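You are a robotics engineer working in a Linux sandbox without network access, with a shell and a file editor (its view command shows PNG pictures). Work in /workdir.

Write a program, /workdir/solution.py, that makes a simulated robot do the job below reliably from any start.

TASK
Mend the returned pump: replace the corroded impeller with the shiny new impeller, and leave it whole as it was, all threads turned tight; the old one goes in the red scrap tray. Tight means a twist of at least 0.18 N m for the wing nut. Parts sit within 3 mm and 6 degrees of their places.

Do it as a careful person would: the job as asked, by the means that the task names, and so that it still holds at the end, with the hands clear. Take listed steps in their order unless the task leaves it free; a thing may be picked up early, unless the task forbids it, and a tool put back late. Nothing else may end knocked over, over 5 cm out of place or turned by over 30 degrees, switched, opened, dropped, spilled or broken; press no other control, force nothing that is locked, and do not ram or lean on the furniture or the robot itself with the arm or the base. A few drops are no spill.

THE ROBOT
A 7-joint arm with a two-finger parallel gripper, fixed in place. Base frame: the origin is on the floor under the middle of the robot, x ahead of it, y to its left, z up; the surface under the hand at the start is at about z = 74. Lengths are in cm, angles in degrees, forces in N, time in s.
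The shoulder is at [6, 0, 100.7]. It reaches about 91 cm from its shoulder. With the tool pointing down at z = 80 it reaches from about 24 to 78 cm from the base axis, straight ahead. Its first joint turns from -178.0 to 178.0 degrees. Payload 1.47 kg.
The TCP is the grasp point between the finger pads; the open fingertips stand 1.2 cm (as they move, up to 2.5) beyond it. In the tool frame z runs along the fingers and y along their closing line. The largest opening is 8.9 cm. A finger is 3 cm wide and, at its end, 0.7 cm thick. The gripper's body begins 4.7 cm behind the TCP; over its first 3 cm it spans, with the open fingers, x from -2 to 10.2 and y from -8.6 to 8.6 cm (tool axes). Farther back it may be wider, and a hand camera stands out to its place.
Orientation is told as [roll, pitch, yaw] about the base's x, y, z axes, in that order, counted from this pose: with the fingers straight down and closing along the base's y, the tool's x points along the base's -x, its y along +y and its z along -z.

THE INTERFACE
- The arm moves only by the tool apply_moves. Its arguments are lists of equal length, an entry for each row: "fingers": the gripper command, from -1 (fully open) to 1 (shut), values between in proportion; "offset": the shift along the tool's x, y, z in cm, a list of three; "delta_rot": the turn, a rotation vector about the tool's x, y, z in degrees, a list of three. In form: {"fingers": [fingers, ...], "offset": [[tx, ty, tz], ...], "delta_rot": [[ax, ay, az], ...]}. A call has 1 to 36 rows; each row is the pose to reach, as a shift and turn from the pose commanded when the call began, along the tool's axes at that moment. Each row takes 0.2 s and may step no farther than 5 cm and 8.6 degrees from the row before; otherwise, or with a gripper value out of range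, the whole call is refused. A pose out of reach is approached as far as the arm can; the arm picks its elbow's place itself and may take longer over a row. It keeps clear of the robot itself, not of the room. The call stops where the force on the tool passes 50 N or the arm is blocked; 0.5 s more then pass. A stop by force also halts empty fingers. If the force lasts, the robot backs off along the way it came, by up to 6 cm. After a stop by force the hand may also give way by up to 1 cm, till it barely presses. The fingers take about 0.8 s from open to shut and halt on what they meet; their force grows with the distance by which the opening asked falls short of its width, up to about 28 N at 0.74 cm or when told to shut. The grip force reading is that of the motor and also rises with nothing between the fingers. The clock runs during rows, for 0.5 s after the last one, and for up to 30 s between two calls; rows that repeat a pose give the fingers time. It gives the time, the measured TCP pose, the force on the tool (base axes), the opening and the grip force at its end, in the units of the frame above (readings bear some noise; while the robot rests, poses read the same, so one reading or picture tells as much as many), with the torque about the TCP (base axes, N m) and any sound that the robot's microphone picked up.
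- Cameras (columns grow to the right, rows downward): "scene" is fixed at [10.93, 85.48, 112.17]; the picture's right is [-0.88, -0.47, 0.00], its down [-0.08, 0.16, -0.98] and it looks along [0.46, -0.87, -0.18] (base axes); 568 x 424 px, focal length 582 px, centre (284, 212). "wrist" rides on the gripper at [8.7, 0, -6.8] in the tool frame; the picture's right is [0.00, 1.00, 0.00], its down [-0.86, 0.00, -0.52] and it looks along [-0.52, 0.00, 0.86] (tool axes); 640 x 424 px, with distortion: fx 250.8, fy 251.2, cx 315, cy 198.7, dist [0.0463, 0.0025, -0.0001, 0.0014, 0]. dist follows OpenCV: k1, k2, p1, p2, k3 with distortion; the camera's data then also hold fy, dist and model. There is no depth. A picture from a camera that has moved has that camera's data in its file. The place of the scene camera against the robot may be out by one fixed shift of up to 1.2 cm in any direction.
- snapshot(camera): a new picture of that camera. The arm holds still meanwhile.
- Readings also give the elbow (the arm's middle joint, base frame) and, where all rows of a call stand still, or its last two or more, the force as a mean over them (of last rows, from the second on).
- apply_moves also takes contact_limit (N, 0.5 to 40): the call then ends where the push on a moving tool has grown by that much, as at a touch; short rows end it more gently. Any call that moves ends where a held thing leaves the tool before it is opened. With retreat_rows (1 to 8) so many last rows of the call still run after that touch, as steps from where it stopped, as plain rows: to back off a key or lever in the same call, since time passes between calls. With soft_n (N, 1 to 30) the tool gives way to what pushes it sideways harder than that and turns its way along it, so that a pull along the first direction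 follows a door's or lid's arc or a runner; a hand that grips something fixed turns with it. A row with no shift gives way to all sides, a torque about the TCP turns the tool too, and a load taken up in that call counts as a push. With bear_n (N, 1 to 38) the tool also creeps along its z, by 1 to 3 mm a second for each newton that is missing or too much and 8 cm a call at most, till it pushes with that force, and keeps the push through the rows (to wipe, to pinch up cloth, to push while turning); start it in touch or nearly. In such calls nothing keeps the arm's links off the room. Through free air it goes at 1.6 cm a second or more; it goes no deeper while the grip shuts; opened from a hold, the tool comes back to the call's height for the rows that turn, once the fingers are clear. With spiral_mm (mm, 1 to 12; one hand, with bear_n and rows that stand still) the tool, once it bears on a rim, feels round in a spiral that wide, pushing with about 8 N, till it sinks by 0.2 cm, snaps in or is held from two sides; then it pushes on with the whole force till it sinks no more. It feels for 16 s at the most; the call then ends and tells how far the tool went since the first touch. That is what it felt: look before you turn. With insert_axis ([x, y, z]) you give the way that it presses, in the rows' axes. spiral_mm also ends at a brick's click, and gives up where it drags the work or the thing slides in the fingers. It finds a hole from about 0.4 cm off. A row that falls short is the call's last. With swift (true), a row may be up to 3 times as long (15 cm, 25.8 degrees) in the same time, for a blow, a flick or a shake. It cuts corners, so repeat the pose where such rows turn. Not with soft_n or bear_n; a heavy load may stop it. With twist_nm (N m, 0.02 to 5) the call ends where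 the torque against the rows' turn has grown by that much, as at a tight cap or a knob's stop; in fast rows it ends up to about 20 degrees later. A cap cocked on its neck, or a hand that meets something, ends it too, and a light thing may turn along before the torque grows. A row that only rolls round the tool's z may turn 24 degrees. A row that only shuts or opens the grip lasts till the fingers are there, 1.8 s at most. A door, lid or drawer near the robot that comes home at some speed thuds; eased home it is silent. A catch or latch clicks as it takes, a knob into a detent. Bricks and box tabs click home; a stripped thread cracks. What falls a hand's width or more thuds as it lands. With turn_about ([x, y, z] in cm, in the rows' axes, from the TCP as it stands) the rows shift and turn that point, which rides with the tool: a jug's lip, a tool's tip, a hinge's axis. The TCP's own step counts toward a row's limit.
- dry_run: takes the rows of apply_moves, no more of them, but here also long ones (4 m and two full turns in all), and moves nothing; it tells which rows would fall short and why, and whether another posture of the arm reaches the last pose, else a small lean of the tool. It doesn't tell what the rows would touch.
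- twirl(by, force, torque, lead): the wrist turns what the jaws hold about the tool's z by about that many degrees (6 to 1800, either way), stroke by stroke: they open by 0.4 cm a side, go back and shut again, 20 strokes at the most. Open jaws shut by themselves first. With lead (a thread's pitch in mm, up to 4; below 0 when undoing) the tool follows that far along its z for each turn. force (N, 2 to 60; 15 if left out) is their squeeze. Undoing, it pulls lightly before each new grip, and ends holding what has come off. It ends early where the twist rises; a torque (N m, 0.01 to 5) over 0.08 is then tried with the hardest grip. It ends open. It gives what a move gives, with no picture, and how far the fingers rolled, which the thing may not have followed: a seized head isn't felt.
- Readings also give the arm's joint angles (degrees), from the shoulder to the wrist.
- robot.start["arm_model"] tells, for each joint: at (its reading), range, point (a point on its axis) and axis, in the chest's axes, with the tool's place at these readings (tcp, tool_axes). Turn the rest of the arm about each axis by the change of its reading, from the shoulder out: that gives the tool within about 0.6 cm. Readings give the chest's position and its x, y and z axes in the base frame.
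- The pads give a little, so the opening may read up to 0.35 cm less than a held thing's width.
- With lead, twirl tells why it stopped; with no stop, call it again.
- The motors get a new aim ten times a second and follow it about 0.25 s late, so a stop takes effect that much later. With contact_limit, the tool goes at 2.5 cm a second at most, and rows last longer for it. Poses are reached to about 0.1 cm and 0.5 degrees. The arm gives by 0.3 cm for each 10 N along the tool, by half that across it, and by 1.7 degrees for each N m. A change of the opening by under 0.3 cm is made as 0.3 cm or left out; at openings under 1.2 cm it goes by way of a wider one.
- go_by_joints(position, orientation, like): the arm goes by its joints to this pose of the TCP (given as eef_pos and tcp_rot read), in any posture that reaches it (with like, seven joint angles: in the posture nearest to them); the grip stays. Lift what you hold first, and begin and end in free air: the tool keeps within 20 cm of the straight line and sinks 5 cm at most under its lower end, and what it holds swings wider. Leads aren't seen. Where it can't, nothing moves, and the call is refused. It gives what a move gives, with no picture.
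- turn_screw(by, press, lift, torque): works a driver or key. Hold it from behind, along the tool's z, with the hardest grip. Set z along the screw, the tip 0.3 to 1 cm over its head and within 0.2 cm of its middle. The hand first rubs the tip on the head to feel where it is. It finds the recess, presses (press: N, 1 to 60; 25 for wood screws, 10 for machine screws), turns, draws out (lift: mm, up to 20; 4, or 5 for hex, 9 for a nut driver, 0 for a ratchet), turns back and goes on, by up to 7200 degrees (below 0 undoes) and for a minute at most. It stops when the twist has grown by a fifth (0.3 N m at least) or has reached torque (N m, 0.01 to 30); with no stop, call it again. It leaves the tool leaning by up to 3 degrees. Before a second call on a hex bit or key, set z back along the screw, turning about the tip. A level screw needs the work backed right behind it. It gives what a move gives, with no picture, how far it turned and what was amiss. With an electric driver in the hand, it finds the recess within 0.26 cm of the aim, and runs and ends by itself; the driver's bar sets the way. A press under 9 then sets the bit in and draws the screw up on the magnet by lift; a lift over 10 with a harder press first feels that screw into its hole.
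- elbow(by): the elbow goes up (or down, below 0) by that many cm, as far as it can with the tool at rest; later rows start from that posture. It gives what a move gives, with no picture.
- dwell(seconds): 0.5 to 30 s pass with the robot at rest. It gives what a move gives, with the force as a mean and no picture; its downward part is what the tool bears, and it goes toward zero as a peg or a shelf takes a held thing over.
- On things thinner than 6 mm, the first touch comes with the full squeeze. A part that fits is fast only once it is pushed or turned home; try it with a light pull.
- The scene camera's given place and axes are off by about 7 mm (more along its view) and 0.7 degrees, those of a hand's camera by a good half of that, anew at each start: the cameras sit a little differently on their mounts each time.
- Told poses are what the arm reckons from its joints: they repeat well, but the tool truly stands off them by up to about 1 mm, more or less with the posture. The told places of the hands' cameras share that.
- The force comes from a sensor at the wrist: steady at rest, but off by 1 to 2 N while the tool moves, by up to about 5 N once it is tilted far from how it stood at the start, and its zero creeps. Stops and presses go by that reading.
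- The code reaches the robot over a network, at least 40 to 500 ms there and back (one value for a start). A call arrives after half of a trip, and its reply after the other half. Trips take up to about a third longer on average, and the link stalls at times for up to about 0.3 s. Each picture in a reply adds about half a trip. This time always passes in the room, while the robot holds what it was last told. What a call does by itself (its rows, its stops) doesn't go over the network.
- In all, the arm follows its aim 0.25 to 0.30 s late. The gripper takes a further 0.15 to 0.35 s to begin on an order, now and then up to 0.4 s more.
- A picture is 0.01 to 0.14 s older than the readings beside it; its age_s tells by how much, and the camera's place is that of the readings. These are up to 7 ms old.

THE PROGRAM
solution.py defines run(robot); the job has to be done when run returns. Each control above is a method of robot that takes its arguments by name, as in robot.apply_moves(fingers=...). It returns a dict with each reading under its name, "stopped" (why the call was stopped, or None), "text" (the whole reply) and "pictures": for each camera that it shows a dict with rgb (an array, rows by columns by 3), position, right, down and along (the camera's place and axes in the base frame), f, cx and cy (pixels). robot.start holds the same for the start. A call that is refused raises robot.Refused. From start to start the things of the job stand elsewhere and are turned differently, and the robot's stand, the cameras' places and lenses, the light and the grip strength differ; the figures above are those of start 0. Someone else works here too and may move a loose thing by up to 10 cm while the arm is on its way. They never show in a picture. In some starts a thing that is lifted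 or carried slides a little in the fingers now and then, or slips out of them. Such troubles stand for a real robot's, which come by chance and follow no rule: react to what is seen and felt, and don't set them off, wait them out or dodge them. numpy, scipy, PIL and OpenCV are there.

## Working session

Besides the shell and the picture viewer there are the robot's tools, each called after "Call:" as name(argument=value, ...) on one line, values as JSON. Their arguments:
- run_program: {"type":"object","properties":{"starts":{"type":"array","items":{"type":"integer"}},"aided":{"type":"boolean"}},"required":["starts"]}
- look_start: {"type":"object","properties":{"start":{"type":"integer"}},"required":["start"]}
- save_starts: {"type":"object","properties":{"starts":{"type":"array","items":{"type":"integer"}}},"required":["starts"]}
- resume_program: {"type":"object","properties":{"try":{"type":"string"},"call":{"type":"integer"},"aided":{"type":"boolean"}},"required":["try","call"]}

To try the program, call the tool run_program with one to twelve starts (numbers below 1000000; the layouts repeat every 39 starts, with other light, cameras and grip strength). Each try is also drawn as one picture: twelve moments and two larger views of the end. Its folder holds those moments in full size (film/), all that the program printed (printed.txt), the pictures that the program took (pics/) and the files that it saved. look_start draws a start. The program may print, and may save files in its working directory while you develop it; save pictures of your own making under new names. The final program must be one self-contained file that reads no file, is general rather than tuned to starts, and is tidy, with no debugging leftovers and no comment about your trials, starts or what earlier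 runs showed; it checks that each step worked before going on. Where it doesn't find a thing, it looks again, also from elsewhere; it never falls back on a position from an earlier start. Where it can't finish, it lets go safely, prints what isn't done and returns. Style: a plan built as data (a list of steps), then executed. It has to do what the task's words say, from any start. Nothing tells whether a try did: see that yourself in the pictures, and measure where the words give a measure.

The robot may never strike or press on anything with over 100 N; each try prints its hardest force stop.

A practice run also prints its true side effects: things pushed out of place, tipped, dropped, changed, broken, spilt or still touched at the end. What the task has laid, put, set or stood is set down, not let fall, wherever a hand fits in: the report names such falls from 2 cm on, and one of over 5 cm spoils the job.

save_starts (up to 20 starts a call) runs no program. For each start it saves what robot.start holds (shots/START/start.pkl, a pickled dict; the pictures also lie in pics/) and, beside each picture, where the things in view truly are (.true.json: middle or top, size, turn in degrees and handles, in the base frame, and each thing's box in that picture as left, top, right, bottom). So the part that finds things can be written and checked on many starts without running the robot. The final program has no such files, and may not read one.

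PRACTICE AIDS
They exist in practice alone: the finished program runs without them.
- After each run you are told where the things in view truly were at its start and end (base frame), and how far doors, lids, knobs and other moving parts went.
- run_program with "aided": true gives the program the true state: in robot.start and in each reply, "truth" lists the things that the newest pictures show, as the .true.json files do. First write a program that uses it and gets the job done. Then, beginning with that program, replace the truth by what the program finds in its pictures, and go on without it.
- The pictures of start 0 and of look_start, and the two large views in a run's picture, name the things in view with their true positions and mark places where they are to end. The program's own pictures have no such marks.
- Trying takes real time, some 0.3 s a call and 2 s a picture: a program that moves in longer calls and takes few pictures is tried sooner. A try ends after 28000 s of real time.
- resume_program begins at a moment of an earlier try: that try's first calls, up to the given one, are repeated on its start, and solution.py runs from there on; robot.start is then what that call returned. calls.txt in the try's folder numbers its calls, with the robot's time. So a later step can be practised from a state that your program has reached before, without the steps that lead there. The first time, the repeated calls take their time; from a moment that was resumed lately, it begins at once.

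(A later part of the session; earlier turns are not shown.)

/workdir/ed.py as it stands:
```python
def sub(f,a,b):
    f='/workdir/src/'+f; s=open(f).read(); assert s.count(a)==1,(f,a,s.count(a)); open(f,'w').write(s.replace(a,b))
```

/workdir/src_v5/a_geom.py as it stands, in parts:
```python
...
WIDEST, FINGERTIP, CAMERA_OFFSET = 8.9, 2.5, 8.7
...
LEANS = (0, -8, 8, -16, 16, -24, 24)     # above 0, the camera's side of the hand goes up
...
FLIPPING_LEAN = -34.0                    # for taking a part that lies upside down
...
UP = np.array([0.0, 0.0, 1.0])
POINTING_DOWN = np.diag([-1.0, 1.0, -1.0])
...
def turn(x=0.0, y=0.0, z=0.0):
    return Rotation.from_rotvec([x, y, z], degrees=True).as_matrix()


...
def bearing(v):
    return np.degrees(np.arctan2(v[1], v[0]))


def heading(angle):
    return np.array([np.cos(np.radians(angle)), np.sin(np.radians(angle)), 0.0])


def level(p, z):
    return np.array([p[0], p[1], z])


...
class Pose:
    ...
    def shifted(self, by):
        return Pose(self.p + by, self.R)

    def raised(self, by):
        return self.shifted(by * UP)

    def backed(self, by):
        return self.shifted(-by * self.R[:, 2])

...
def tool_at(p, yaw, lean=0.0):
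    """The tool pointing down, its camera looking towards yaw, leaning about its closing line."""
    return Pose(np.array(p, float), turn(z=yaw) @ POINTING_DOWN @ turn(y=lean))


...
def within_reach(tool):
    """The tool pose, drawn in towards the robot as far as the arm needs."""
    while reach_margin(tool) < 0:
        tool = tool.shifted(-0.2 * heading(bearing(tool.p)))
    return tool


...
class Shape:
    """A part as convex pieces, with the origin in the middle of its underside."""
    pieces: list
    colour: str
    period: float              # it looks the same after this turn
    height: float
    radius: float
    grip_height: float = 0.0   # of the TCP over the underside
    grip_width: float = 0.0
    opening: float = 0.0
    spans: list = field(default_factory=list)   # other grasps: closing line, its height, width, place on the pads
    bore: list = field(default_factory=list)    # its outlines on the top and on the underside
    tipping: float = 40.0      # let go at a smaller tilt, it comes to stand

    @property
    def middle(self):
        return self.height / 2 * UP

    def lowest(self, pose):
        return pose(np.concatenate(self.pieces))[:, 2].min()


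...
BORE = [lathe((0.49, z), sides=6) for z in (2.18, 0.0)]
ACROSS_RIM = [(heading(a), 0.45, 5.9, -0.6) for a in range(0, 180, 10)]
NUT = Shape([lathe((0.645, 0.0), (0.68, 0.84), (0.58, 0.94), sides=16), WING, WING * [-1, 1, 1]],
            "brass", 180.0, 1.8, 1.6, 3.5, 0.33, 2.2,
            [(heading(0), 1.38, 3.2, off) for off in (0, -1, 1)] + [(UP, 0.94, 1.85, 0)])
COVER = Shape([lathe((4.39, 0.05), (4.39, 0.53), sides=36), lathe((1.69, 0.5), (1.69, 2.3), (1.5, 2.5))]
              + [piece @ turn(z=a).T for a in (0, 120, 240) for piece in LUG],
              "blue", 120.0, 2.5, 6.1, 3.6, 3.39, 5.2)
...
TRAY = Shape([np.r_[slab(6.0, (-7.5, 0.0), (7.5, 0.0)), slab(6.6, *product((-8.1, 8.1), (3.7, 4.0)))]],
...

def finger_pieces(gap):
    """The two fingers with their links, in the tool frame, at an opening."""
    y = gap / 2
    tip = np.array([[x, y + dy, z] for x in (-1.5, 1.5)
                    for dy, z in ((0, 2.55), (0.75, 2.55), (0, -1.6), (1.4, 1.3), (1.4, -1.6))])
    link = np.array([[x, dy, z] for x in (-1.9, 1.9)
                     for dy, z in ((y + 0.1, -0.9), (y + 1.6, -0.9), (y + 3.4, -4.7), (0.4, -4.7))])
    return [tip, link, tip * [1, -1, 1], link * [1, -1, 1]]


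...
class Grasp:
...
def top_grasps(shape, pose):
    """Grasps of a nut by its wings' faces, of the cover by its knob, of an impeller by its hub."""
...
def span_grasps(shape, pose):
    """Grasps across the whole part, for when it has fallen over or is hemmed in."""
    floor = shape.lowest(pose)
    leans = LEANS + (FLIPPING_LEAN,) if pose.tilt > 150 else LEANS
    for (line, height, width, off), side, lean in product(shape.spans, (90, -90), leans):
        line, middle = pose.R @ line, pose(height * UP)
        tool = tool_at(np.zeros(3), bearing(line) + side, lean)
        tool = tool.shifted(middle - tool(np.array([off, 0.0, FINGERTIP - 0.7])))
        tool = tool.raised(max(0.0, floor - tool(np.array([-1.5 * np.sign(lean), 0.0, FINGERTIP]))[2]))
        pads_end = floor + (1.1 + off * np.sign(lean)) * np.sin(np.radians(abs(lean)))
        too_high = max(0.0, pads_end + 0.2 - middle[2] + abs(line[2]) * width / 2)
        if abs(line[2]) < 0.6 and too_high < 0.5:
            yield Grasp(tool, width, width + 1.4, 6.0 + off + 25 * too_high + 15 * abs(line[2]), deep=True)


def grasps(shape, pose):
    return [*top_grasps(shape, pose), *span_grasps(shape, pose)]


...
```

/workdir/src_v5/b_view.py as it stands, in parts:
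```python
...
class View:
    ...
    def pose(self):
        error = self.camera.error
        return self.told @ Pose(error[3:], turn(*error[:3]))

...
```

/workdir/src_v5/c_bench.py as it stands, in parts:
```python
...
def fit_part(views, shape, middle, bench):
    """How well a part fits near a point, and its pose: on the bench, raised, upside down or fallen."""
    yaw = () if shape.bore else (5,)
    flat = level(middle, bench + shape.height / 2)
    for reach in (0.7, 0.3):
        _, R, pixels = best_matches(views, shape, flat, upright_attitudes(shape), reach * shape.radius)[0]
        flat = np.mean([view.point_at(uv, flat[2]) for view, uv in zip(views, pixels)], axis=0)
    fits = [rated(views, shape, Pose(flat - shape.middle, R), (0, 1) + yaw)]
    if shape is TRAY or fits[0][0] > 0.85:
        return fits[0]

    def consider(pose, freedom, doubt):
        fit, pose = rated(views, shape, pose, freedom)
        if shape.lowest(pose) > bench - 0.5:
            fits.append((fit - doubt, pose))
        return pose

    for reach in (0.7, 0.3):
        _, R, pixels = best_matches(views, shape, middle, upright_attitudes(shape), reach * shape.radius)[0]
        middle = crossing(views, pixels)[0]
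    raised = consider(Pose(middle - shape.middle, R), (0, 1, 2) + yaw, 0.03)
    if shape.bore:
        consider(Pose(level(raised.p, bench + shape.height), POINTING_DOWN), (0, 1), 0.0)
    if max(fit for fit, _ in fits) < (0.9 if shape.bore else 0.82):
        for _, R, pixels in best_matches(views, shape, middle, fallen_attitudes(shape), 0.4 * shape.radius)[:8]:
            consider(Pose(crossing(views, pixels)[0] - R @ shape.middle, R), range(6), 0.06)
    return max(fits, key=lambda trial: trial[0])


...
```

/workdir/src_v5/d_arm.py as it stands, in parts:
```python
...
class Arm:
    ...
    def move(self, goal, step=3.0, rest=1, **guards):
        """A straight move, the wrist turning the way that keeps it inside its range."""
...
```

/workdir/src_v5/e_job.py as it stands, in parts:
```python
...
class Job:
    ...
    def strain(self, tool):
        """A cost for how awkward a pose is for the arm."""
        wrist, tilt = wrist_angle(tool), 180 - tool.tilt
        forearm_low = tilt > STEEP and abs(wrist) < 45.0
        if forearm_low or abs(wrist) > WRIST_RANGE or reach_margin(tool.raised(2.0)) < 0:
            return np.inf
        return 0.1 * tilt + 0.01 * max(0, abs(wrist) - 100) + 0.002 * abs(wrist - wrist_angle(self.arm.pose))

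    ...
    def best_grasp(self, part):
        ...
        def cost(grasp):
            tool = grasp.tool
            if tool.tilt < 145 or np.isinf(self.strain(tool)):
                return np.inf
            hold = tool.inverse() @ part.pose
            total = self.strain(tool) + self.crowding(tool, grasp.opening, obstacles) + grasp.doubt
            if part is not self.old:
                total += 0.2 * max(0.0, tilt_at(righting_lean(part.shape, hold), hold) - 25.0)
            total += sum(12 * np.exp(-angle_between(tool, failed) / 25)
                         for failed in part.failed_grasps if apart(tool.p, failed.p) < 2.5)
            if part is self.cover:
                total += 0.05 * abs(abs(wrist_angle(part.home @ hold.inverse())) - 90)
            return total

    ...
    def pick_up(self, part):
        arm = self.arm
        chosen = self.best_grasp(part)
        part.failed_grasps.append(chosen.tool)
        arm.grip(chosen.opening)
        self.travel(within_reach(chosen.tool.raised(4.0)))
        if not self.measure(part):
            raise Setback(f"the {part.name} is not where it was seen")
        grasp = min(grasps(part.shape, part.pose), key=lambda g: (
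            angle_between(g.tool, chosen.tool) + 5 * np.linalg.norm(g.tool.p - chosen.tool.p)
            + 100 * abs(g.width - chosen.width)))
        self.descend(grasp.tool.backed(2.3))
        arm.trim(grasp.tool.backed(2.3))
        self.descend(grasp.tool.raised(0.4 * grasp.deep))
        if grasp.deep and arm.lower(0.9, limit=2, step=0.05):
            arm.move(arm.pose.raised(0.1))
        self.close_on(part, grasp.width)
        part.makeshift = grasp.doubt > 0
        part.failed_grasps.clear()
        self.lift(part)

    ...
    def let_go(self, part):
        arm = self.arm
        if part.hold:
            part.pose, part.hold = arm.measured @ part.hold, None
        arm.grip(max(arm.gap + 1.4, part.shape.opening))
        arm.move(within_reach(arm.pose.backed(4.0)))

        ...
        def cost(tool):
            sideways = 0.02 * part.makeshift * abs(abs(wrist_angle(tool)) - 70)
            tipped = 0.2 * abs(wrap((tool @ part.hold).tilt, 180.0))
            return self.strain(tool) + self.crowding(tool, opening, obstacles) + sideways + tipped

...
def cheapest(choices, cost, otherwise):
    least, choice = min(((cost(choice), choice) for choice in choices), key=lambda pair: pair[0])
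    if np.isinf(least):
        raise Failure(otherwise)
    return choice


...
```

```bash
cd /workdir && python3 - <<'E'
from ed import sub
sub('a_geom.py','''    bore: list = field(default_factory=list)    # its outlines on the top and on the underside
    tipping: float = 40.0      # let go at a smaller tilt, it comes to stand
''','''    bore: list = field(default_factory=list)    # its outlines on the top and on the underside
    tipping: float = 78.0      # let go at a smaller tilt, it comes to stand
''')
sub('a_geom.py','3.8, ACROSS_RIM, BORE, 78.0)','3.8, ACROSS_RIM, BORE)')
sub('a_geom.py','3.6, ACROSS_RIM, BORE, 78.0)','3.6, ACROSS_RIM, BORE)')
sub('a_geom.py','''+ [(UP, 0.94, 1.85, 0)])''','''+ [(UP, 0.94, 1.85, 0)], tipping=40.0)''')
sub('a_geom.py','''"blue", 120.0, 2.5, 6.1, 3.6, 3.39, 5.2)''','''"blue", 120.0, 2.5, 6.1, 3.6, 3.39, 5.2, [(heading(a + 90), 0.3, 8.8, 0) for a in (0, 120, 240)])''')
sub('a_geom.py','''def finger_pieces(gap):''','''def fingertip(gap):
    """How far the fingertips stand beyond the TCP; they draw back as they open."""
    return FINGERTIP + 0.05 - 0.025 * (gap - 1.9) ** 2


def finger_pieces(gap):''')
sub('a_geom.py','''    floor = shape.lowest(pose)
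    leans = LEANS + (FLIPPING_LEAN,) if pose.tilt > 150 else LEANS
    for (line, height, width, off), side, lean in product(shape.spans, (90, -90), leans):
        line, middle = pose.R @ line, pose(height * UP)
        tool = tool_at(np.zeros(3), bearing(line) + side, lean)
        tool = tool.shifted(middle - tool(np.array([off, 0.0, FINGERTIP - 0.7])))
        tool = tool.raised(max(0.0, floor - tool(np.array([-1.5 * np.sign(lean), 0.0, FINGERTIP]))[2]))
''','''    floor, overturned = shape.lowest(pose), pose.tilt > 150
    leans = LEANS + (FLIPPING_LEAN,) if overturned else LEANS
    for (line, height, width, off), side, lean in product(shape.spans, (90, -90), leans):
        line, middle, tip = pose.R @ line, pose(height * UP), fingertip(width)
        tool = tool_at(np.zeros(3), bearing(line) + side, lean)
        over_a_lug = tool.R[:, 0] @ np.cross(line, pose.R[:, 2]) > 0
        if shape is COVER and not (overturned and over_a_lug and lean < -10):
            continue
        tool = tool.shifted(middle - tool(np.array([off, 0.0, tip - 0.7])))
        tool = tool.raised(max(0.0, floor - tool(np.array([-1.5 * np.sign(lean), 0.0, tip]))[2]))
''')
sub('a_geom.py','''            yield Grasp(tool, width, width + 1.4, 6.0 + off + 25 * too_high + 15 * abs(line[2]), deep=True)
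''','''            doubt = 6.0 + off + 25 * too_high + 15 * abs(line[2])
            yield Grasp(tool, width, min(width + 1.4, WIDEST), doubt, deep=lean != FLIPPING_LEAN)
''')
sub('a_geom.py','''    return [*top_grasps(shape, pose), *span_grasps(shape, pose)]
''','''    return [grasp for grasp in (*top_grasps(shape, pose), *span_grasps(shape, pose)) if grasp.tool.tilt > 145]
''')
sub('e_job.py','''            if tool.tilt < 145 or np.isinf(self.strain(tool)):
                return np.inf
''','''            if np.isinf(self.strain(tool)):
                return np.inf
''')
sub('e_job.py','''    least, choice = min(((cost(choice), choice) for choice in choices), key=lambda pair: pair[0])
''','''    least, choice = min(((cost(choice), choice) for choice in choices), key=lambda pair: pair[0],
                        default=(np.inf, None))
''')
sub('e_job.py','''        grasp = min(grasps(part.shape, part.pose), key=lambda g: (''','''        grasp = min(grasps(part.shape, part.pose), default=chosen, key=lambda g: (''')
sub('c_bench.py','''    if shape.bore:
        consider(Pose(level(raised.p, bench + shape.height), POINTING_DOWN), (0, 1), 0.0)
''','''    if shape is not NUT:
        consider(Pose(level(raised.p, bench + shape.height), raised.R @ turn(x=180)), (0, 1) + yaw, 0.0)
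''')
sub('e_job.py','arm.move(within_reach(arm.pose.backed(4.0)))','arm.move(within_reach(arm.pose.backed(max(4.0, part.shape.radius))))')
E
python3 mkover.py 026_start72 3 cover 10
```

```text
1582 solution.py
resume 026_start72 call 339
```

Call:
resume_program(try="026_start72", call=339, aided=true)

```text
start 72: the program ran to its end; ended at 856 s after 119 calls; force stops 0; side effects: none; picture: runs/032_start72/film.png
truly, at the start (base frame, cm): shiny new impeller middle [53.3, -15.3, 75.1], turned 155.0 degrees; impeller cover middle [61.1, -5.0, 82.8], turned -90.0 degrees; wing nut middle [64.7, -9.6, 83.1], turned -90.0 degrees; wing nut middle [64.7, -0.4, 83.1], turned -90.0 degrees; wing nut middle [56.7, -5.0, 83.1], turned -90.0 degrees; scrap top [63.0, -29.0, 74.4], turned -87.0 degrees
truly, at the end (base frame, cm): shiny new impeller middle [53.3, -15.3, 75.1], turned 155.0 degrees; impeller cover middle [64.5, 0.5, 81.9], turned -140.0 degrees; wing nut middle [58.7, 12.1, 74.9], turned 105.0 degrees; wing nut middle [51.2, 8.6, 74.9], turned 105.0 degrees; corroded impeller middle [62.2, -28.6, 75.5], turned -145.0 degrees; scrap top [63.0, -29.0, 74.4], turned -87.0 degrees; red scrap tray middle [63.0, -29.0, 76.0], turned -87.0 degrees; leaflet middle [86.4, -25.9, 87.3], turned -95.0 degrees
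Stopped at 't': the cover was not found.
Not done: t; t; t; t; t; t; t; t.
```

```bash
cd /workdir && python3 dd.py 032 22; grep "STOP\|out of reach\|leant" runs/032_start72/log.txt | grep -v "force on the tool chang\|elbow" | cut -c1-60,150-300 | head
```

```text
032_start72
   D0 cover r=0.7 -> r=0.9 z=8.9 tilt=0 p003 fit0.89/z7.6/t0 G(t0,w3.4) OK
   D1 cover r=4.7 -> r=28.6 z=1.3 tilt=0 p006 exF fit0.97/z-0.1/t0 G(t24,w3.4) OK
   D2 cover r=3.8 -> r=6.0 z=7.9 tilt=38 p012 fit0.44/z4.6/t120 exF fit0.47/z4.4/t121 exF fit0.51/z4.7/t122 exF exF fit0.47/z4.5/t99 exF fit0.40/z4.8/t119 exF fit0.41/z7.0/t39 exF !ocate Failure('the cover was not found')#118
```

```bash
cd /workdir && ls && cat build.sh && wc -l src/* && diff -r src src_v5
```

```text
__pycache__
base.py
body.py
build.sh
cal.pkl
cams.pkl
crop.py
dd.py
dig.py
drop_test.py
ed.py
flip_test.py
lg.sh
lib.py
mk.sh
mkflip.py
mkover.py
mkr.sh
mont.py
pics
resume_test.py
runs
shots
show.py
solution.py
src
src_v1
src_v2
src_v3
src_v4
src_v5
start0
t1.py
t2.py
t3.py
t4.py
t5.py
t6.py
t7.py
t_so.py
t_tray.py
t_ud.py
t_ud2.py
tab.py
v
vis0.py
#!/bin/sh
# build.sh dev | final
cd /workdir
if [ "$1" = final ]; then cat src/[a-y]_*.py > solution.py; else cat src/[a-z]_*.py > solution.py; fi
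python3 -m py_compile solution.py && wc -l solution.py
  310 src/a_geom.py
  297 src/b_view.py
  126 src/c_bench.py
  108 src/d_arm.py
  674 src/e_job.py
   67 src/z_dev.py
 1582 total
diff -r src/a_geom.py src_v5/a_geom.py
183c183
<     tipping: float = 78.0      # let go at a smaller tilt, it comes to stand
---
>     tipping: float = 40.0      # let go at a smaller tilt, it comes to stand
203c203
<             [(heading(0), 1.38, 3.2, off) for off in (0, -1, 1)] + [(UP, 0.94, 1.85, 0)], tipping=40.0)
---
>             [(heading(0), 1.38, 3.2, off) for off in (0, -1, 1)] + [(UP, 0.94, 1.85, 0)])
206,208c206,208
<               "blue", 120.0, 2.5, 6.1, 3.6, 3.39, 5.2, [(heading(a + 90), 0.3, 8.8, 0) for a in (0, 120, 240)])
< NEW_IMPELLER = Shape(IMPELLER_PIECES, "brass", 60.0, 2.2, 2.95, 3.5, 2.21, 3.8, ACROSS_RIM, BORE)
< OLD_IMPELLER = Shape(IMPELLER_PIECES, "brown", 60.0, 2.2, 2.95, 3.5, 2.21, 3.6, ACROSS_RIM, BORE)
---
>               "blue", 120.0, 2.5, 6.1, 3.6, 3.39, 5.2)
> NEW_IMPELLER = Shape(IMPELLER_PIECES, "brass", 60.0, 2.2, 2.95, 3.5, 2.21, 3.8, ACROSS_RIM, BORE, 78.0)
> OLD_IMPELLER = Shape(IMPELLER_PIECES, "brown", 60.0, 2.2, 2.95, 3.5, 2.21, 3.6, ACROSS_RIM, BORE, 78.0)
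222,226d221
< def fingertip(gap):
<     """How far the fingertips stand beyond the TCP; they draw back as they open."""
<     return FINGERTIP + 0.05 - 0.025 * (gap - 1.9) ** 2
< 
< 
273,274c268,269
<     floor, overturned = shape.lowest(pose), pose.tilt > 150
<     leans = LEANS + (FLIPPING_LEAN,) if overturned else LEANS
---
>     floor = shape.lowest(pose)
>     leans = LEANS + (FLIPPING_LEAN,) if pose.tilt > 150 else LEANS
276c271
<         line, middle, tip = pose.R @ line, pose(height * UP), fingertip(width)
---
>         line, middle = pose.R @ line, pose(height * UP)
278,282c273,274
<         over_a_lug = tool.R[:, 0] @ np.cross(line, pose.R[:, 2]) > 0
<         if shape is COVER and not (overturned and over_a_lug and lean < -10):
<             continue
<         tool = tool.shifted(middle - tool(np.array([off, 0.0, tip - 0.7])))
<         tool = tool.raised(max(0.0, floor - tool(np.array([-1.5 * np.sign(lean), 0.0, tip]))[2]))
---
>         tool = tool.shifted(middle - tool(np.array([off, 0.0, FINGERTIP - 0.7])))
>         tool = tool.raised(max(0.0, floor - tool(np.array([-1.5 * np.sign(lean), 0.0, FINGERTIP]))[2]))
286,287c278
<             doubt = 6.0 + off + 25 * too_high + 15 * abs(line[2])
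<             yield Grasp(tool, width, min(width + 1.4, WIDEST), doubt, deep=lean != FLIPPING_LEAN)
---
>             yield Grasp(tool, width, width + 1.4, 6.0 + off + 25 * too_high + 15 * abs(line[2]), deep=True)
291c282
<     return [grasp for grasp in (*top_grasps(shape, pose), *span_grasps(shape, pose)) if grasp.tool.tilt > 145]
---
>     return [*top_grasps(shape, pose), *span_grasps(shape, pose)]
diff -r src/c_bench.py src_v5/c_bench.py
74,75c74,75
<     if shape is not NUT:
<         consider(Pose(level(raised.p, bench + shape.height), raised.R @ turn(x=180)), (0, 1) + yaw, 0.0)
---
>     if shape.bore:
>         consider(Pose(level(raised.p, bench + shape.height), POINTING_DOWN), (0, 1), 0.0)
diff -r src/e_job.py src_v5/e_job.py
242c242
<             if np.isinf(self.strain(tool)):
---
>             if tool.tilt < 145 or np.isinf(self.strain(tool)):
275c275
<         grasp = min(grasps(part.shape, part.pose), default=chosen, key=lambda g: (
---
>         grasp = min(grasps(part.shape, part.pose), key=lambda g: (
302c302
<         arm.move(within_reach(arm.pose.backed(max(4.0, part.shape.radius))))
---
>         arm.move(within_reach(arm.pose.backed(4.0)))
630,631c630
<     least, choice = min(((cost(choice), choice) for choice in choices), key=lambda pair: pair[0],
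<                         default=(np.inf, None))
---
>     least, choice = min(((cost(choice), choice) for choice in choices), key=lambda pair: pair[0])
```

```bash
cd /workdir && cat src/a_geom.py src/b_view.py
```

```text
"""Mend a pump: open it, swap the corroded impeller for the new one, close it again.

Lengths are in cm, angles in degrees, forces in N. Heights of parts count from the bench.
"""
from contextlib import suppress
from dataclasses import dataclass, field
from itertools import product

import cv2
import numpy as np
from scipy.optimize import least_squares
from scipy.spatial.transform import Rotation

# The robot.
START_SURFACE = 74.0
SHOULDER = np.array([6.0, 0.0, 100.7])
ARM_LENGTH, HAND_LENGTH, WRIST_OFFSET = 63.6, 24.7, 7.6
WIDEST, FINGERTIP, CAMERA_OFFSET = 8.9, 2.5, 8.7
WRIST_RANGE = 160.0
LEANS = (0, -8, 8, -16, 16, -24, 24)     # above 0, the camera's side of the hand goes up
LEAN_RANGE = (-24.0, 90.0)
STEEP = 45.0                             # at a greater lean the fingertips cannot reach the bench
FLIPPING_LEAN = -34.0                    # for taking a part that lies upside down
TRAVEL_HEIGHT, SURVEY_HEIGHT = 15.5, 32.0
CARRY_HEIGHT = 11.8                      # of the lowest point of a carried part
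ATTEMPTS = 14

# The pump.
STUD_RADIUS, STUD_TOP, PITCH = 5.3, 9.2, 0.1
NUT_SEAT, COVER_SEAT, IMPELLER_SEAT = 8.2, 7.6, 6.7
PILOT_DEPTH, SHAFT_LENGTH = 0.4, 1.7
HALF_TURNS = 12            # from the thread's start to the nut's seat
TIGHTENING_TWIST = 0.35    # N m, well over the 0.18 that counts as tight

UP = np.array([0.0, 0.0, 1.0])
POINTING_DOWN = np.diag([-1.0, 1.0, -1.0])


class Failure(Exception):
    """A step that cannot be finished."""


class Setback(Failure):
    """A mishap after which the step can be tried afresh."""


# ---------------------------------------------------------------- geometry

def turn(x=0.0, y=0.0, z=0.0):
    return Rotation.from_rotvec([x, y, z], degrees=True).as_matrix()


def turn_vector(R):
    return Rotation.from_matrix(R).as_rotvec(degrees=True)


def wrap(angle, period=360.0):
    return (angle + period / 2) % period - period / 2


def bearing(v):
    return np.degrees(np.arctan2(v[1], v[0]))


def heading(angle):
    return np.array([np.cos(np.radians(angle)), np.sin(np.radians(angle)), 0.0])


def level(p, z):
    return np.array([p[0], p[1], z])


def apart(p, q):
    return float(np.hypot(p[0] - q[0], p[1] - q[1]))


@dataclass
class Pose:
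    p: np.ndarray
    R: np.ndarray

    def __call__(self, points):
        return points @ self.R.T + self.p

    def __matmul__(self, other):
        return Pose(self(other.p), self.R @ other.R)

    def inverse(self):
        return Pose(-self.p @ self.R, self.R.T)

    def shifted(self, by):
        return Pose(self.p + by, self.R)

    def raised(self, by):
        return self.shifted(by * UP)

    def backed(self, by):
        return self.shifted(-by * self.R[:, 2])

    def turned(self, about_vertical):
        return Pose(self.p, turn(z=about_vertical) @ self.R)

    @property
    def yaw(self):
        return bearing(self.R[:, 1]) - 90.0

    @property
    def tilt(self):
        return np.degrees(np.arccos(np.clip(self.R[2, 2], -1, 1)))


def angle_between(a, b):
    return np.degrees(np.arccos(np.clip((np.sum(a.R * b.R) - 1) / 2, -1, 1)))


def standing(p, yaw):
    return Pose(np.array(p, float), turn(z=yaw))


def tool_at(p, yaw, lean=0.0):
    """The tool pointing down, its camera looking towards yaw, leaning about its closing line."""
    return Pose(np.array(p, float), turn(z=yaw) @ POINTING_DOWN @ turn(y=lean))


def is_leaning(tool):
    return tool.tilt < 177.0


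def wrist_angle(tool):
    return wrap(180.0 + bearing(tool.p) - tool.yaw)


def tool_with_wrist(p, angle):
    return tool_at(p, 180.0 + bearing(p) - angle)


def reach_margin(tool):
    back = tool.p - HAND_LENGTH * tool.R[:, 2] - SHOULDER
    along = back @ tool.R[:, 2]
    across = np.sqrt(back @ back - along ** 2)
    return ARM_LENGTH - np.hypot(along, across - WRIST_OFFSET)


def within_reach(tool):
    """The tool pose, drawn in towards the robot as far as the arm needs."""
    while reach_margin(tool) < 0:
        tool = tool.shifted(-0.2 * heading(bearing(tool.p)))
    return tool


def lathe(*profile, at=(0.0, 0.0), sides=24):
    """Corners of a convex body of revolution, given as (radius, height) pairs."""
    a = np.arange(sides) * 2 * np.pi / sides
    grow = 2 / (1 + np.cos(np.pi / sides)) if sides > 6 else 1.0
    return np.concatenate([np.c_[at[0] + grow * r * np.cos(a), at[1] + grow * r * np.sin(a),
                                 np.full(sides, z)] for r, z in profile])


def slab(half, *profile):
    """Corners of a convex plate in the xz plane."""
    return np.array([[x, y, z] for x, z in profile for y in (-half, half)])


def cylinder_round(corners):
    """The upright cylinder round a piece: x, y, radius, top."""
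    middle = (corners.min(0) + corners.max(0))[:2] / 2
    return [*middle, np.linalg.norm(corners[:, :2] - middle, axis=1).max(), corners[:, 2].max()]


@dataclass(eq=False)
class Shape:
    """A part as convex pieces, with the origin in the middle of its underside."""
    pieces: list
    colour: str
    period: float              # it looks the same after this turn
    height: float
    radius: float
    grip_height: float = 0.0   # of the TCP over the underside
    grip_width: float = 0.0
    opening: float = 0.0
    spans: list = field(default_factory=list)   # other grasps: closing line, its height, width, place on the pads
    bore: list = field(default_factory=list)    # its outlines on the top and on the underside
    tipping: float = 78.0      # let go at a smaller tilt, it comes to stand

    @property
    def middle(self):
        return self.height / 2 * UP

    def lowest(self, pose):
        return pose(np.concatenate(self.pieces))[:, 2].min()


WING = slab(0.165, (0.6, 0.14), (1.58, 0.97), (1.59, 1.79), (1.11, 1.89), (0.5, 1.03))
LUG = [lathe((0.79, 0.05), (0.79, 0.6), at=(STUD_RADIUS, 0.0), sides=16),
       slab(0.6, (4.0, 0.05), (5.0, 0.05), (5.0, 0.6), (4.0, 0.6))]
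IMPELLER_PIECES = [lathe((2.2, 0.0), (2.93, 0.33), (2.94, 0.54), (2.2, 0.85), sides=36),
                   lathe((1.09, 0.8), (1.09, 2.1), (1.0, 2.2))]
BORE = [lathe((0.49, z), sides=6) for z in (2.18, 0.0)]
ACROSS_RIM = [(heading(a), 0.45, 5.9, -0.6) for a in range(0, 180, 10)]

NUT = Shape([lathe((0.645, 0.0), (0.68, 0.84), (0.58, 0.94), sides=16), WING, WING * [-1, 1, 1]],
            "brass", 180.0, 1.8, 1.6, 3.5, 0.33, 2.2,
            [(heading(0), 1.38, 3.2, off) for off in (0, -1, 1)] + [(UP, 0.94, 1.85, 0)], tipping=40.0)
COVER = Shape([lathe((4.39, 0.05), (4.39, 0.53), sides=36), lathe((1.69, 0.5), (1.69, 2.3), (1.5, 2.5))]
              + [piece @ turn(z=a).T for a in (0, 120, 240) for piece in LUG],
              "blue", 120.0, 2.5, 6.1, 3.6, 3.39, 5.2, [(heading(a + 90), 0.3, 8.8, 0) for a in (0, 120, 240)])
NEW_IMPELLER = Shape(IMPELLER_PIECES, "brass", 60.0, 2.2, 2.95, 3.5, 2.21, 3.8, ACROSS_RIM, BORE)
OLD_IMPELLER = Shape(IMPELLER_PIECES, "brown", 60.0, 2.2, 2.95, 3.5, 2.21, 3.6, ACROSS_RIM, BORE)
TRAY = Shape([np.r_[slab(6.0, (-7.5, 0.0), (7.5, 0.0)), slab(6.6, *product((-8.1, 8.1), (3.7, 4.0)))]],
             "red", 180.0, 4.0, 10.0)
TRAY_RIM = [lathe((0.5, TRAY.height), at=at, sides=4) for t in np.linspace(-1, 1, 13) for side in (-1, 1)
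            for at in ((7.6 * t, 6.1 * side), (7.6 * side, 6.1 * t))]
TRAY_FLOOR = 0.4
ROUND_THE_WINGS = 3.8      # the opening at which the fingers turn round a nut

# The pump's body, bounded whichever way its plate, clamp and ports point.
HOUSING = lathe((4.6, 1.0), (6.3, 4.0), (6.3, 7.2))
PUMP_PIECES = [lathe((9.0, 0.8)), lathe((5.7, 1.6)), HOUSING, lathe((4.6, COVER_SEAT))] + [
    lathe((0.8, STUD_TOP), at=STUD_RADIUS * heading(a)) for a in (0, 120, 240)]


def fingertip(gap):
    """How far the fingertips stand beyond the TCP; they draw back as they open."""
    return FINGERTIP + 0.05 - 0.025 * (gap - 1.9) ** 2


def finger_pieces(gap):
    """The two fingers with their links, in the tool frame, at an opening."""
    y = gap / 2
    tip = np.array([[x, y + dy, z] for x in (-1.5, 1.5)
                    for dy, z in ((0, 2.55), (0.75, 2.55), (0, -1.6), (1.4, 1.3), (1.4, -1.6))])
    link = np.array([[x, dy, z] for x in (-1.9, 1.9)
                     for dy, z in ((y + 0.1, -0.9), (y + 1.6, -0.9), (y + 3.4, -4.7), (0.4, -4.7))])
    return [tip, link, tip * [1, -1, 1], link * [1, -1, 1]]


def hand_points(gap):
    """Points all through the fingers, the hand, its camera and the wrist, in the tool frame."""
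    y = gap / 2
    layers = ((FINGERTIP, -1.5, 1.5, y + 0.8), (1.0, -1.5, 1.5, y + 1.4), (-0.9, -1.7, 1.7, y + 1.8),
              (-2.5, -1.9, 1.9, y + 4.2), (-4.7, -2.0, 2.0, max(5.0, y + 4.2)), (-4.7, 6.6, 10.4, 2.0),
              (-7.7, -6.0, -3.0, 2.0), (-8.0, -3.0, 7.0, 5.4), (-15.0, -5.0, 5.0, 5.5), (-27.0, -7.0, 7.0, 7.0))
    return np.array([[x, side, z] for z, back, front, half in layers
                     for x in np.linspace(back, front, 4) for side in np.linspace(-half, half, 7)])


# ---------------------------------------------------------------- grasps

@dataclass
class Grasp:
    tool: Pose
    width: float
    opening: float
    doubt: float        # a cost; above 0 the grasp is good for moving the part, not for fitting it
    deep: bool = False  # the fingertips go down to what the part lies on


def top_grasps(shape, pose):
    """Grasps of a nut by its wings' faces, of the cover by its knob, of an impeller by its hub."""
    ways = (product((0, 180), LEANS, (0, -1.2, 1.2), (0, -15, 15)) if shape is NUT
            else product(range(0, 360, 15), LEANS, [0], [0]))
    for yaw, lean, off, sway in ways:
        clearance = min(shape.radius / 2, 1.5) * np.tan(np.radians(abs(lean)))
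        tips = Pose((shape.grip_height - FINGERTIP + clearance) * UP, turn(x=sway))
        tool = pose @ tips @ tool_at(np.zeros(3), yaw, lean) @ standing([-off, 0.0, -FINGERTIP], 0.0)
        makeshift = pose.tilt > 1 or (shape is NUT and any((lean, off, sway)))
        if off * lean >= 0:
            yield Grasp(tool, shape.grip_width, shape.opening, 2.0 * makeshift + abs(off))


def span_grasps(shape, pose):
    """Grasps across the whole part, for when it has fallen over or is hemmed in."""
    floor, overturned = shape.lowest(pose), pose.tilt > 150
    leans = LEANS + (FLIPPING_LEAN,) if overturned else LEANS
    for (line, height, width, off), side, lean in product(shape.spans, (90, -90), leans):
        line, middle, tip = pose.R @ line, pose(height * UP), fingertip(width)
        tool = tool_at(np.zeros(3), bearing(line) + side, lean)
        over_a_lug = tool.R[:, 0] @ np.cross(line, pose.R[:, 2]) > 0
        if shape is COVER and not (overturned and over_a_lug and lean < -10):
            continue
        tool = tool.shifted(middle - tool(np.array([off, 0.0, tip - 0.7])))
        tool = tool.raised(max(0.0, floor - tool(np.array([-1.5 * np.sign(lean), 0.0, tip]))[2]))
        pads_end = floor + (1.1 + off * np.sign(lean)) * np.sin(np.radians(abs(lean)))
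        too_high = max(0.0, pads_end + 0.2 - middle[2] + abs(line[2]) * width / 2)
        if abs(line[2]) < 0.6 and too_high < 0.5:
            doubt = 6.0 + off + 25 * too_high + 15 * abs(line[2])
            yield Grasp(tool, width, min(width + 1.4, WIDEST), doubt, deep=lean != FLIPPING_LEAN)


def grasps(shape, pose):
    return [grasp for grasp in (*top_grasps(shape, pose), *span_grasps(shape, pose)) if grasp.tool.tilt > 145]


def tilt_at(lean, hold):
    return (tool_at(np.zeros(3), 0.0, lean) @ hold).tilt


def hand_clearance(shape, hold, lean):
    """How high the leaning hand stays over the level on which the held part touches down."""
    tool = tool_at(np.zeros(3), 0.0, lean)
    return tool(hand_points(0.0))[:, 2].min() - shape.lowest(tool @ hold)


def righting_lean(shape, hold):
    """The hand's lean at which a part, held in this pose, comes to stand; 0 if there is none."""
    x, _, z = hold.R[:, 2]
    lean = np.clip(np.degrees(np.arctan2(x, -z)), *LEAN_RANGE)
    while shape is not NUT and lean > STEEP and hand_clearance(shape, hold, lean) < 0.5:
        lean -= 2.0
    return lean if tilt_at(lean, hold) < shape.tipping else 0.0


# ---------------------------------------------------------------- pictures

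@dataclass
class Camera:
    """What has been learnt about the wrist camera: its error on the mount, the bench's colour."""
    error: np.ndarray = field(default_factory=lambda: np.zeros(6))
    grey: np.ndarray = None


def hull_order(points):
    return cv2.convexHull(points.astype(np.float32), returnPoints=False).ravel()


def paint(polygons, shape, corner=(0, 0)):
    image = np.zeros(shape, np.uint8)
    for q in polygons:
        q = np.clip(q[hull_order(q)] - corner, -2000, 2000)
        cv2.fillConvexPoly(image, np.round(q * 16).astype(np.int32), 1, cv2.LINE_8, 4)
    return image


def disc(radius):
    size = 2 * int(round(radius)) + 1
    return cv2.getStructuringElement(cv2.MORPH_ELLIPSE, (size, size))


def sample(image, uv, how=cv2.INTER_LINEAR):
    uv = np.clip(uv, -1e4, 1e4).astype(np.float32)
    return cv2.remap(image, uv[..., 0], uv[..., 1], how)


class View:
    """A picture of the wrist camera, with its projection and its colour masks."""

    def __init__(self, picture, tool, gap, camera, hidden=()):
        self.camera, self.tool = camera, tool
        self.focal = np.array([picture["f"], picture.get("fy", picture["f"])])
        self.centre = np.array([picture["cx"], picture["cy"]])
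        self.dist = np.array(picture.get("dist", np.zeros(5)), float)
        axes = np.c_[picture["right"], picture["down"], picture["along"]]
        self.told = Pose(np.array(picture["position"], float), Rotation.from_matrix(axes).as_matrix())
        self.size = picture["rgb"].shape[:2]

        in_front = [tool(piece) for piece in finger_pieces(gap)] + [
            piece for piece in hidden if ((piece - self.told.p) @ self.told.R[:, 2]).min() > 1.0]
        covered = paint([self.pixels(piece) for piece in in_front], self.size)
        covered[-36:] = 1
        self.open = 1 - cv2.dilate(covered, disc(4 if camera.error.any() else 14))

        rgb = picture["rgb"].astype(np.float32)
        if camera.grey is None:
            camera.grey = np.median(rgb[self.open > 0], axis=0)
        r, g, b = np.moveaxis(rgb * (110.0 / camera.grey).astype(np.float32), 2, 0)
        self.light = (r + g + b) / 3
        self.channels = np.dstack([self.light / 2, r - b, g - (r + b) / 2])
        warm, yellow = (r - b) / (r + b + 12), (g - b) / (g + b + 12)
        masks = {"brass": (np.minimum(yellow, 0.7 * warm) > 0.11) & (yellow > 0.4 * warm),
                 "brown": (warm > 0.1) & (yellow > 0.1 * warm) & (yellow < 0.55 * warm),
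                 "blue": warm < -0.12,
                 "red": (warm > 0.17) & (yellow < 0.15 * warm)}
        self.mask = {name: (mask * self.open).astype(np.float32) for name, mask in masks.items()}
        self.tint = np.hypot(warm, yellow)

    @property
    def pose(self):
        error = self.camera.error
        return self.told @ Pose(error[3:], turn(*error[:3]))

    def pixels(self, points):
        pose = self.pose
        q = (points - pose.p) @ pose.R
        flat = q[..., :2] / np.maximum(q[..., 2:], 1e-3)
        x, y = flat[..., 0], flat[..., 1]
        rr = np.minimum(x * x + y * y, 9.0)
        k1, k2, p1, p2, k3 = self.dist
        k = 1 + rr * (k1 + rr * (k2 + rr * k3))
        bent = np.stack([x * k + 2 * p1 * x * y + p2 * (rr + 2 * x * x),
                         y * k + 2 * p2 * x * y + p1 * (rr + 2 * y * y)], -1)
        return bent * self.focal + self.centre

    def outlines(self, pieces, pose):
        corners = self.pixels(pose(np.concatenate(pieces)))
        return np.split(corners, np.cumsum([len(piece) for piece in pieces])[:-1])

    def ray(self, uv):
        K = np.array([[self.focal[0], 0, self.centre[0]], [0, self.focal[1], self.centre[1]], [0, 0, 1]])
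        x, y = cv2.undistortPoints(np.array([[uv]], float), K, self.dist).ravel()
        return self.pose.R @ [x, y, 1.0]

    def point_at(self, uv, z):
        origin, ray = self.pose.p, self.ray(uv)
        return origin + ray * (z - origin[2]) / min(ray[2], -0.05)

    def scale_at(self, p):
        """Pixels for each cm at a point."""
        pose = self.pose
        return self.focal[0] / max((p - pose.p) @ pose.R[:, 2], 1.0)


def grid(middle, half, cell):
    """Points of a level square, rows along y and columns along x."""
    steps = np.arange(-round(half / cell), round(half / cell) + 1) * cell
    x, y = np.meshgrid(middle[0] + steps, middle[1] + steps)
    return np.dstack([x, y, np.full_like(x, middle[2])])


def match(view, shape, pose, reach):
    """Slides a shape's silhouette over its colour's mask: the best overlap and the pixel shift."""
    polygons = view.outlines(shape.pieces, pose)
    corners = np.concatenate(polygons)
    rim = max(2, round(0.25 * view.scale_at(pose.p)))
    low, high = corners.min(0).astype(int) - rim - 1, corners.max(0).astype(int) + rim + 2
    if (high < 0).any() or (low > view.size[::-1]).any() or (high - low).max() > 400:
        return 0.0, np.zeros(2)
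    inside = paint(polygons, tuple(high - low)[::-1], low).astype(np.float32)
    around = cv2.dilate(inside, disc(rim)) - inside
    reach = int(np.ceil(reach))
    window = tuple(high - low + 2 * reach)
    crop = np.float32([[1, 0, reach - low[0]], [0, 1, reach - low[1]]])
    colour = cv2.warpAffine(view.mask[shape.colour], crop, window)
    visible = cv2.warpAffine(view.open.astype(np.float32), crop, window)
    hit = cv2.matchTemplate(colour, inside, cv2.TM_CCORR)
    spill = cv2.matchTemplate(colour, around, cv2.TM_CCORR)
    seen = np.maximum(cv2.matchTemplate(visible, inside, cv2.TM_CCORR), 0.6 * inside.sum())
    _, score, _, at = cv2.minMaxLoc(hit / (seen + spill + 1))
    return score, np.array(at, float) - reach


def depth_inside(polygons, points):
    depth = np.full(len(points), -1e9)
    for q in polygons:
        q = q[hull_order(q)]
        side = np.roll(q, -1, 0) - q
        normal = np.c_[side[:, 1], -side[:, 0]] / np.maximum(np.hypot(*side.T), 1e-9)[:, None]
        depth = np.maximum(depth, ((q * normal).sum(1) - points @ normal.T).min(1))
    return depth


class Edges:
    """Points along the outline of some polygons, each paired with the nearest edge in a picture."""

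    def __init__(self, view, polygons, reach):
        corners = np.concatenate(polygons)
        first, second, share, offset = [], [], [], 0
        for i, q in enumerate(polygons):
            a = hull_order(q)
            b = np.roll(a, -1)
            length = np.r_[0, np.cumsum(np.hypot(*(q[b] - q[a]).T))]
            along = np.linspace(0, length[-1], int(min(length[-1] / 1.5, 120)), endpoint=False)
            k = np.searchsorted(length, along, "right") - 1
            t = ((along - length[k]) / np.diff(length)[k])[:, None]
            free = depth_inside(polygons[:i] + polygons[i + 1:], q[a[k]] * (1 - t) + q[b[k]] * t) < -0.7
            first.append(offset + a[k][free])
            second.append(offset + b[k][free])
            share.append(t[free])
            offset += len(q)
        self.first, self.second, self.share = map(np.concatenate, (first, second, share))
        side = corners[self.second] - corners[self.first]
        self.normal = np.c_[side[:, 1], -side[:, 0]] / np.hypot(*side.T)[:, None]
        points = self.points(polygons)

        steps = np.arange(-reach - 0.75, reach + 0.76, 0.25)
        lines = points[:, None] + self.normal[:, None] * steps[None, :, None]
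        self.visible = sample(view.open, lines, cv2.INTER_NEAREST).all(1)
        profile = sample(view.channels, lines, cv2.INTER_CUBIC)
        slope = np.linalg.norm(profile[:, 4:] - profile[:, :-4], axis=2)
        before, here, after = slope[:, :-2], slope[:, 1:-1], slope[:, 2:]
        merit = np.sqrt(here) * np.exp(-0.5 * (steps[3:-3] / reach) ** 2) * ((here > before) & (here >= after))
        best = np.arange(len(points)), merit.argmax(1)
        bend = np.minimum(before[best] - 2 * here[best] + after[best], -1e-6)
        shift = steps[3:-3][best[1]] + np.clip(0.125 * (before[best] - after[best]) / bend, -0.25, 0.25)
        self.found = self.visible & (merit[best] > 2)
        self.target = points + self.normal * shift[:, None]

    def points(self, polygons):
        corners = np.concatenate(polygons)
        return corners[self.first] * (1 - self.share) + corners[self.second] * self.share

    def misses(self, polygons):
        return ((self.points(polygons) - self.target) * self.normal).sum(1)[self.found]


def align(model, start, stiffness, reaches=(3.0, 2.0, 1.5)):
    """Fits model(x), a list of (view, polygons), to the pictures' edges.

    Gives x and the share of the visible outline that lies on an edge.
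    """
    x = start = np.array(start, float)
    for reach in reaches:
        edges = [Edges(view, polygons, reach) for view, polygons in model(x)]

        def misses(x):
            return np.concatenate([e.misses(polygons) for e, (_, polygons) in zip(edges, model(x))])

        x = least_squares(lambda x: np.r_[misses(x), (x - start) * stiffness], x,
                          loss="cauchy", f_scale=reach / 4, max_nfev=25, ftol=1e-4).x
    return x, (np.abs(misses(x)) < 0.8).sum() / max(sum(e.visible.sum() for e in edges), 20)


def refine(views, shape, pose, freedom=(0, 1, 5), reaches=(3.0, 2.0, 1.5)):
    """Fits the chosen ones of a part's x, y, z and three turns to its edges in some views."""
    freedom = list(freedom)
    outlined = [shape.pieces, [shape.bore[int(pose.tilt > 90)]]] if shape.bore else [shape.pieces]

    def posed(x):
        change = np.zeros(6)
        change[freedom] = x
        return Pose(pose.p + change[:3], turn(*change[3:]) @ pose.R)

    def model(x):
        at = posed(x)
        return [(view, view.outlines(pieces, at)) for view in views for pieces in outlined]

    stiffness = np.array([0.5, 0.5, 0.5, 0.02, 0.02, 0.02])[freedom]
    x, quality = align(model, np.zeros(len(freedom)), stiffness, reaches)
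    return posed(x), quality


def hexagon_yaw(view, middle, bright=False):
    """Direction of a corner of the dark (or bright) hexagon round a point."""
    points = grid(middle, 0.9, 0.025)
    image = cv2.GaussianBlur(sample(view.light, view.pixels(points), cv2.INTER_CUBIC), (0, 0), 1.0)
    slope = cv2.Sobel(image, cv2.CV_32F, 1, 0) + 1j * cv2.Sobel(image, cv2.CV_32F, 0, 1)
    offset = (points[..., 0] - middle[0]) + 1j * (points[..., 1] - middle[1])
    weight = np.abs(slope) ** 2 * np.exp(-0.5 * ((np.abs(offset) - (0.32 if bright else 0.45)) / 0.14) ** 2)
    weight *= np.cos(np.angle(slope) - np.angle(offset)) * (-1 if bright else 1) > 0.7
    sixfold = (weight * np.exp(6j * np.angle(slope))).sum()
    return wrap(np.degrees(np.angle(sixfold)) / 6 + 30.0, 60.0)


def pump_candidates(views, middle, half):
    """Places where a blue disc has three brass spots round it, best first."""
    cell = 0.4
    points = grid(middle + (NUT_SEAT + 1.0) * UP, half, cell)
    angles = np.arange(0, 120, 6.0)
    score = np.ones((len(angles),) + points.shape[:2], np.float32)
    for view in views:
        uv = view.pixels(points)
        hidden = 1 - view.open.astype(np.float32)
        blue = sample(view.mask["blue"] + 0.3 * hidden, uv)
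        brass = cv2.GaussianBlur(sample(view.mask["brass"] + 0.05 * hidden, uv), (0, 0), 0.7 / cell)
        core, wide = disc(3.6 / cell).astype(np.float32), disc(11 / cell).astype(np.float32)
        filled = cv2.filter2D(blue, -1, core / core.sum())
        alone = 1 - cv2.filter2D(blue, -1, wide / wide.sum())
        for i, angle in enumerate(angles):
            spots = [cv2.warpAffine(brass, np.c_[np.eye(2), -STUD_RADIUS / cell * heading(angle + a)[:2]],
                                    brass.shape[::-1]) for a in (0, 120, 240)]
            score[i] *= filled ** 2 * alone * np.prod(np.clip(spots, 0, 0.4) / 0.4, axis=0) ** 0.5
    best = score.max(0) ** (1 / len(views))
    for _ in range(3):
        row, column = np.unravel_index(best.argmax(), best.shape)
        if best[row, column] > 0.1:
            yield standing(level(points[row, column], middle[2]), angles[score[:, row, column].argmax()])
        cv2.circle(best, (int(column), int(row)), int(10 / cell), 0.0, -1)


def stud(pump, k, height=0.0):
    return pump.p + STUD_RADIUS * heading(pump.yaw + 120.0 * k) + height * UP


def calibrate(views, pump, camera):
    """Fits the pump's place, its nuts' turns and the camera's error to views from several sides."""
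    def nut_at(x, k):
        return standing(stud(standing(level(x, pump.p[2]), x[2]), k, NUT_SEAT), x[3 + k])

    x = np.r_[pump.p[:2], pump.yaw, np.zeros(3), camera.error]
    for reach in (1.8, 0.6):
        sightings = []
        for k in range(3):
            trials = {yaw: [match(view, NUT, standing(nut_at(x, k).p, yaw), reach * view.scale_at(nut_at(x, k).p))
                            for view in views] for yaw in range(0, 180, 10)}
            x[3 + k] = max(trials, key=lambda yaw: sum(score for score, _ in trials[yaw]))
            sightings += [(view, k, view.pixels(nut_at(x, k).p + UP) + shift)
                          for view, (score, shift) in zip(views, trials[x[3 + k]]) if score > 0.4]
        if len(sightings) < 7:
            return None, None

        def misses(y):
            camera.error = y[6:]
            return np.concatenate([view.pixels(nut_at(y, k).p + UP) - uv for view, k, uv in sightings]
                                  + [y[6:], y[3:6] - x[3:6]])

        x = least_squares(misses, x, loss="soft_l1").x
        x = least_squares(misses, x, loss="cauchy").x
        camera.error = x[6:]

    def model(y):
        camera.error = y[6:]
        return [(view, view.outlines(NUT.pieces, nut_at(y, k))) for view in views for k in range(3)]

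    x, quality = align(model, x, np.r_[np.full(6, 0.01), np.ones(6)])
    camera.error = x[6:]
    if quality < 0.5:
        return None, None
    return standing(level(x, pump.p[2]), x[2]), [nut_at(x, k) for k in range(3)]
```

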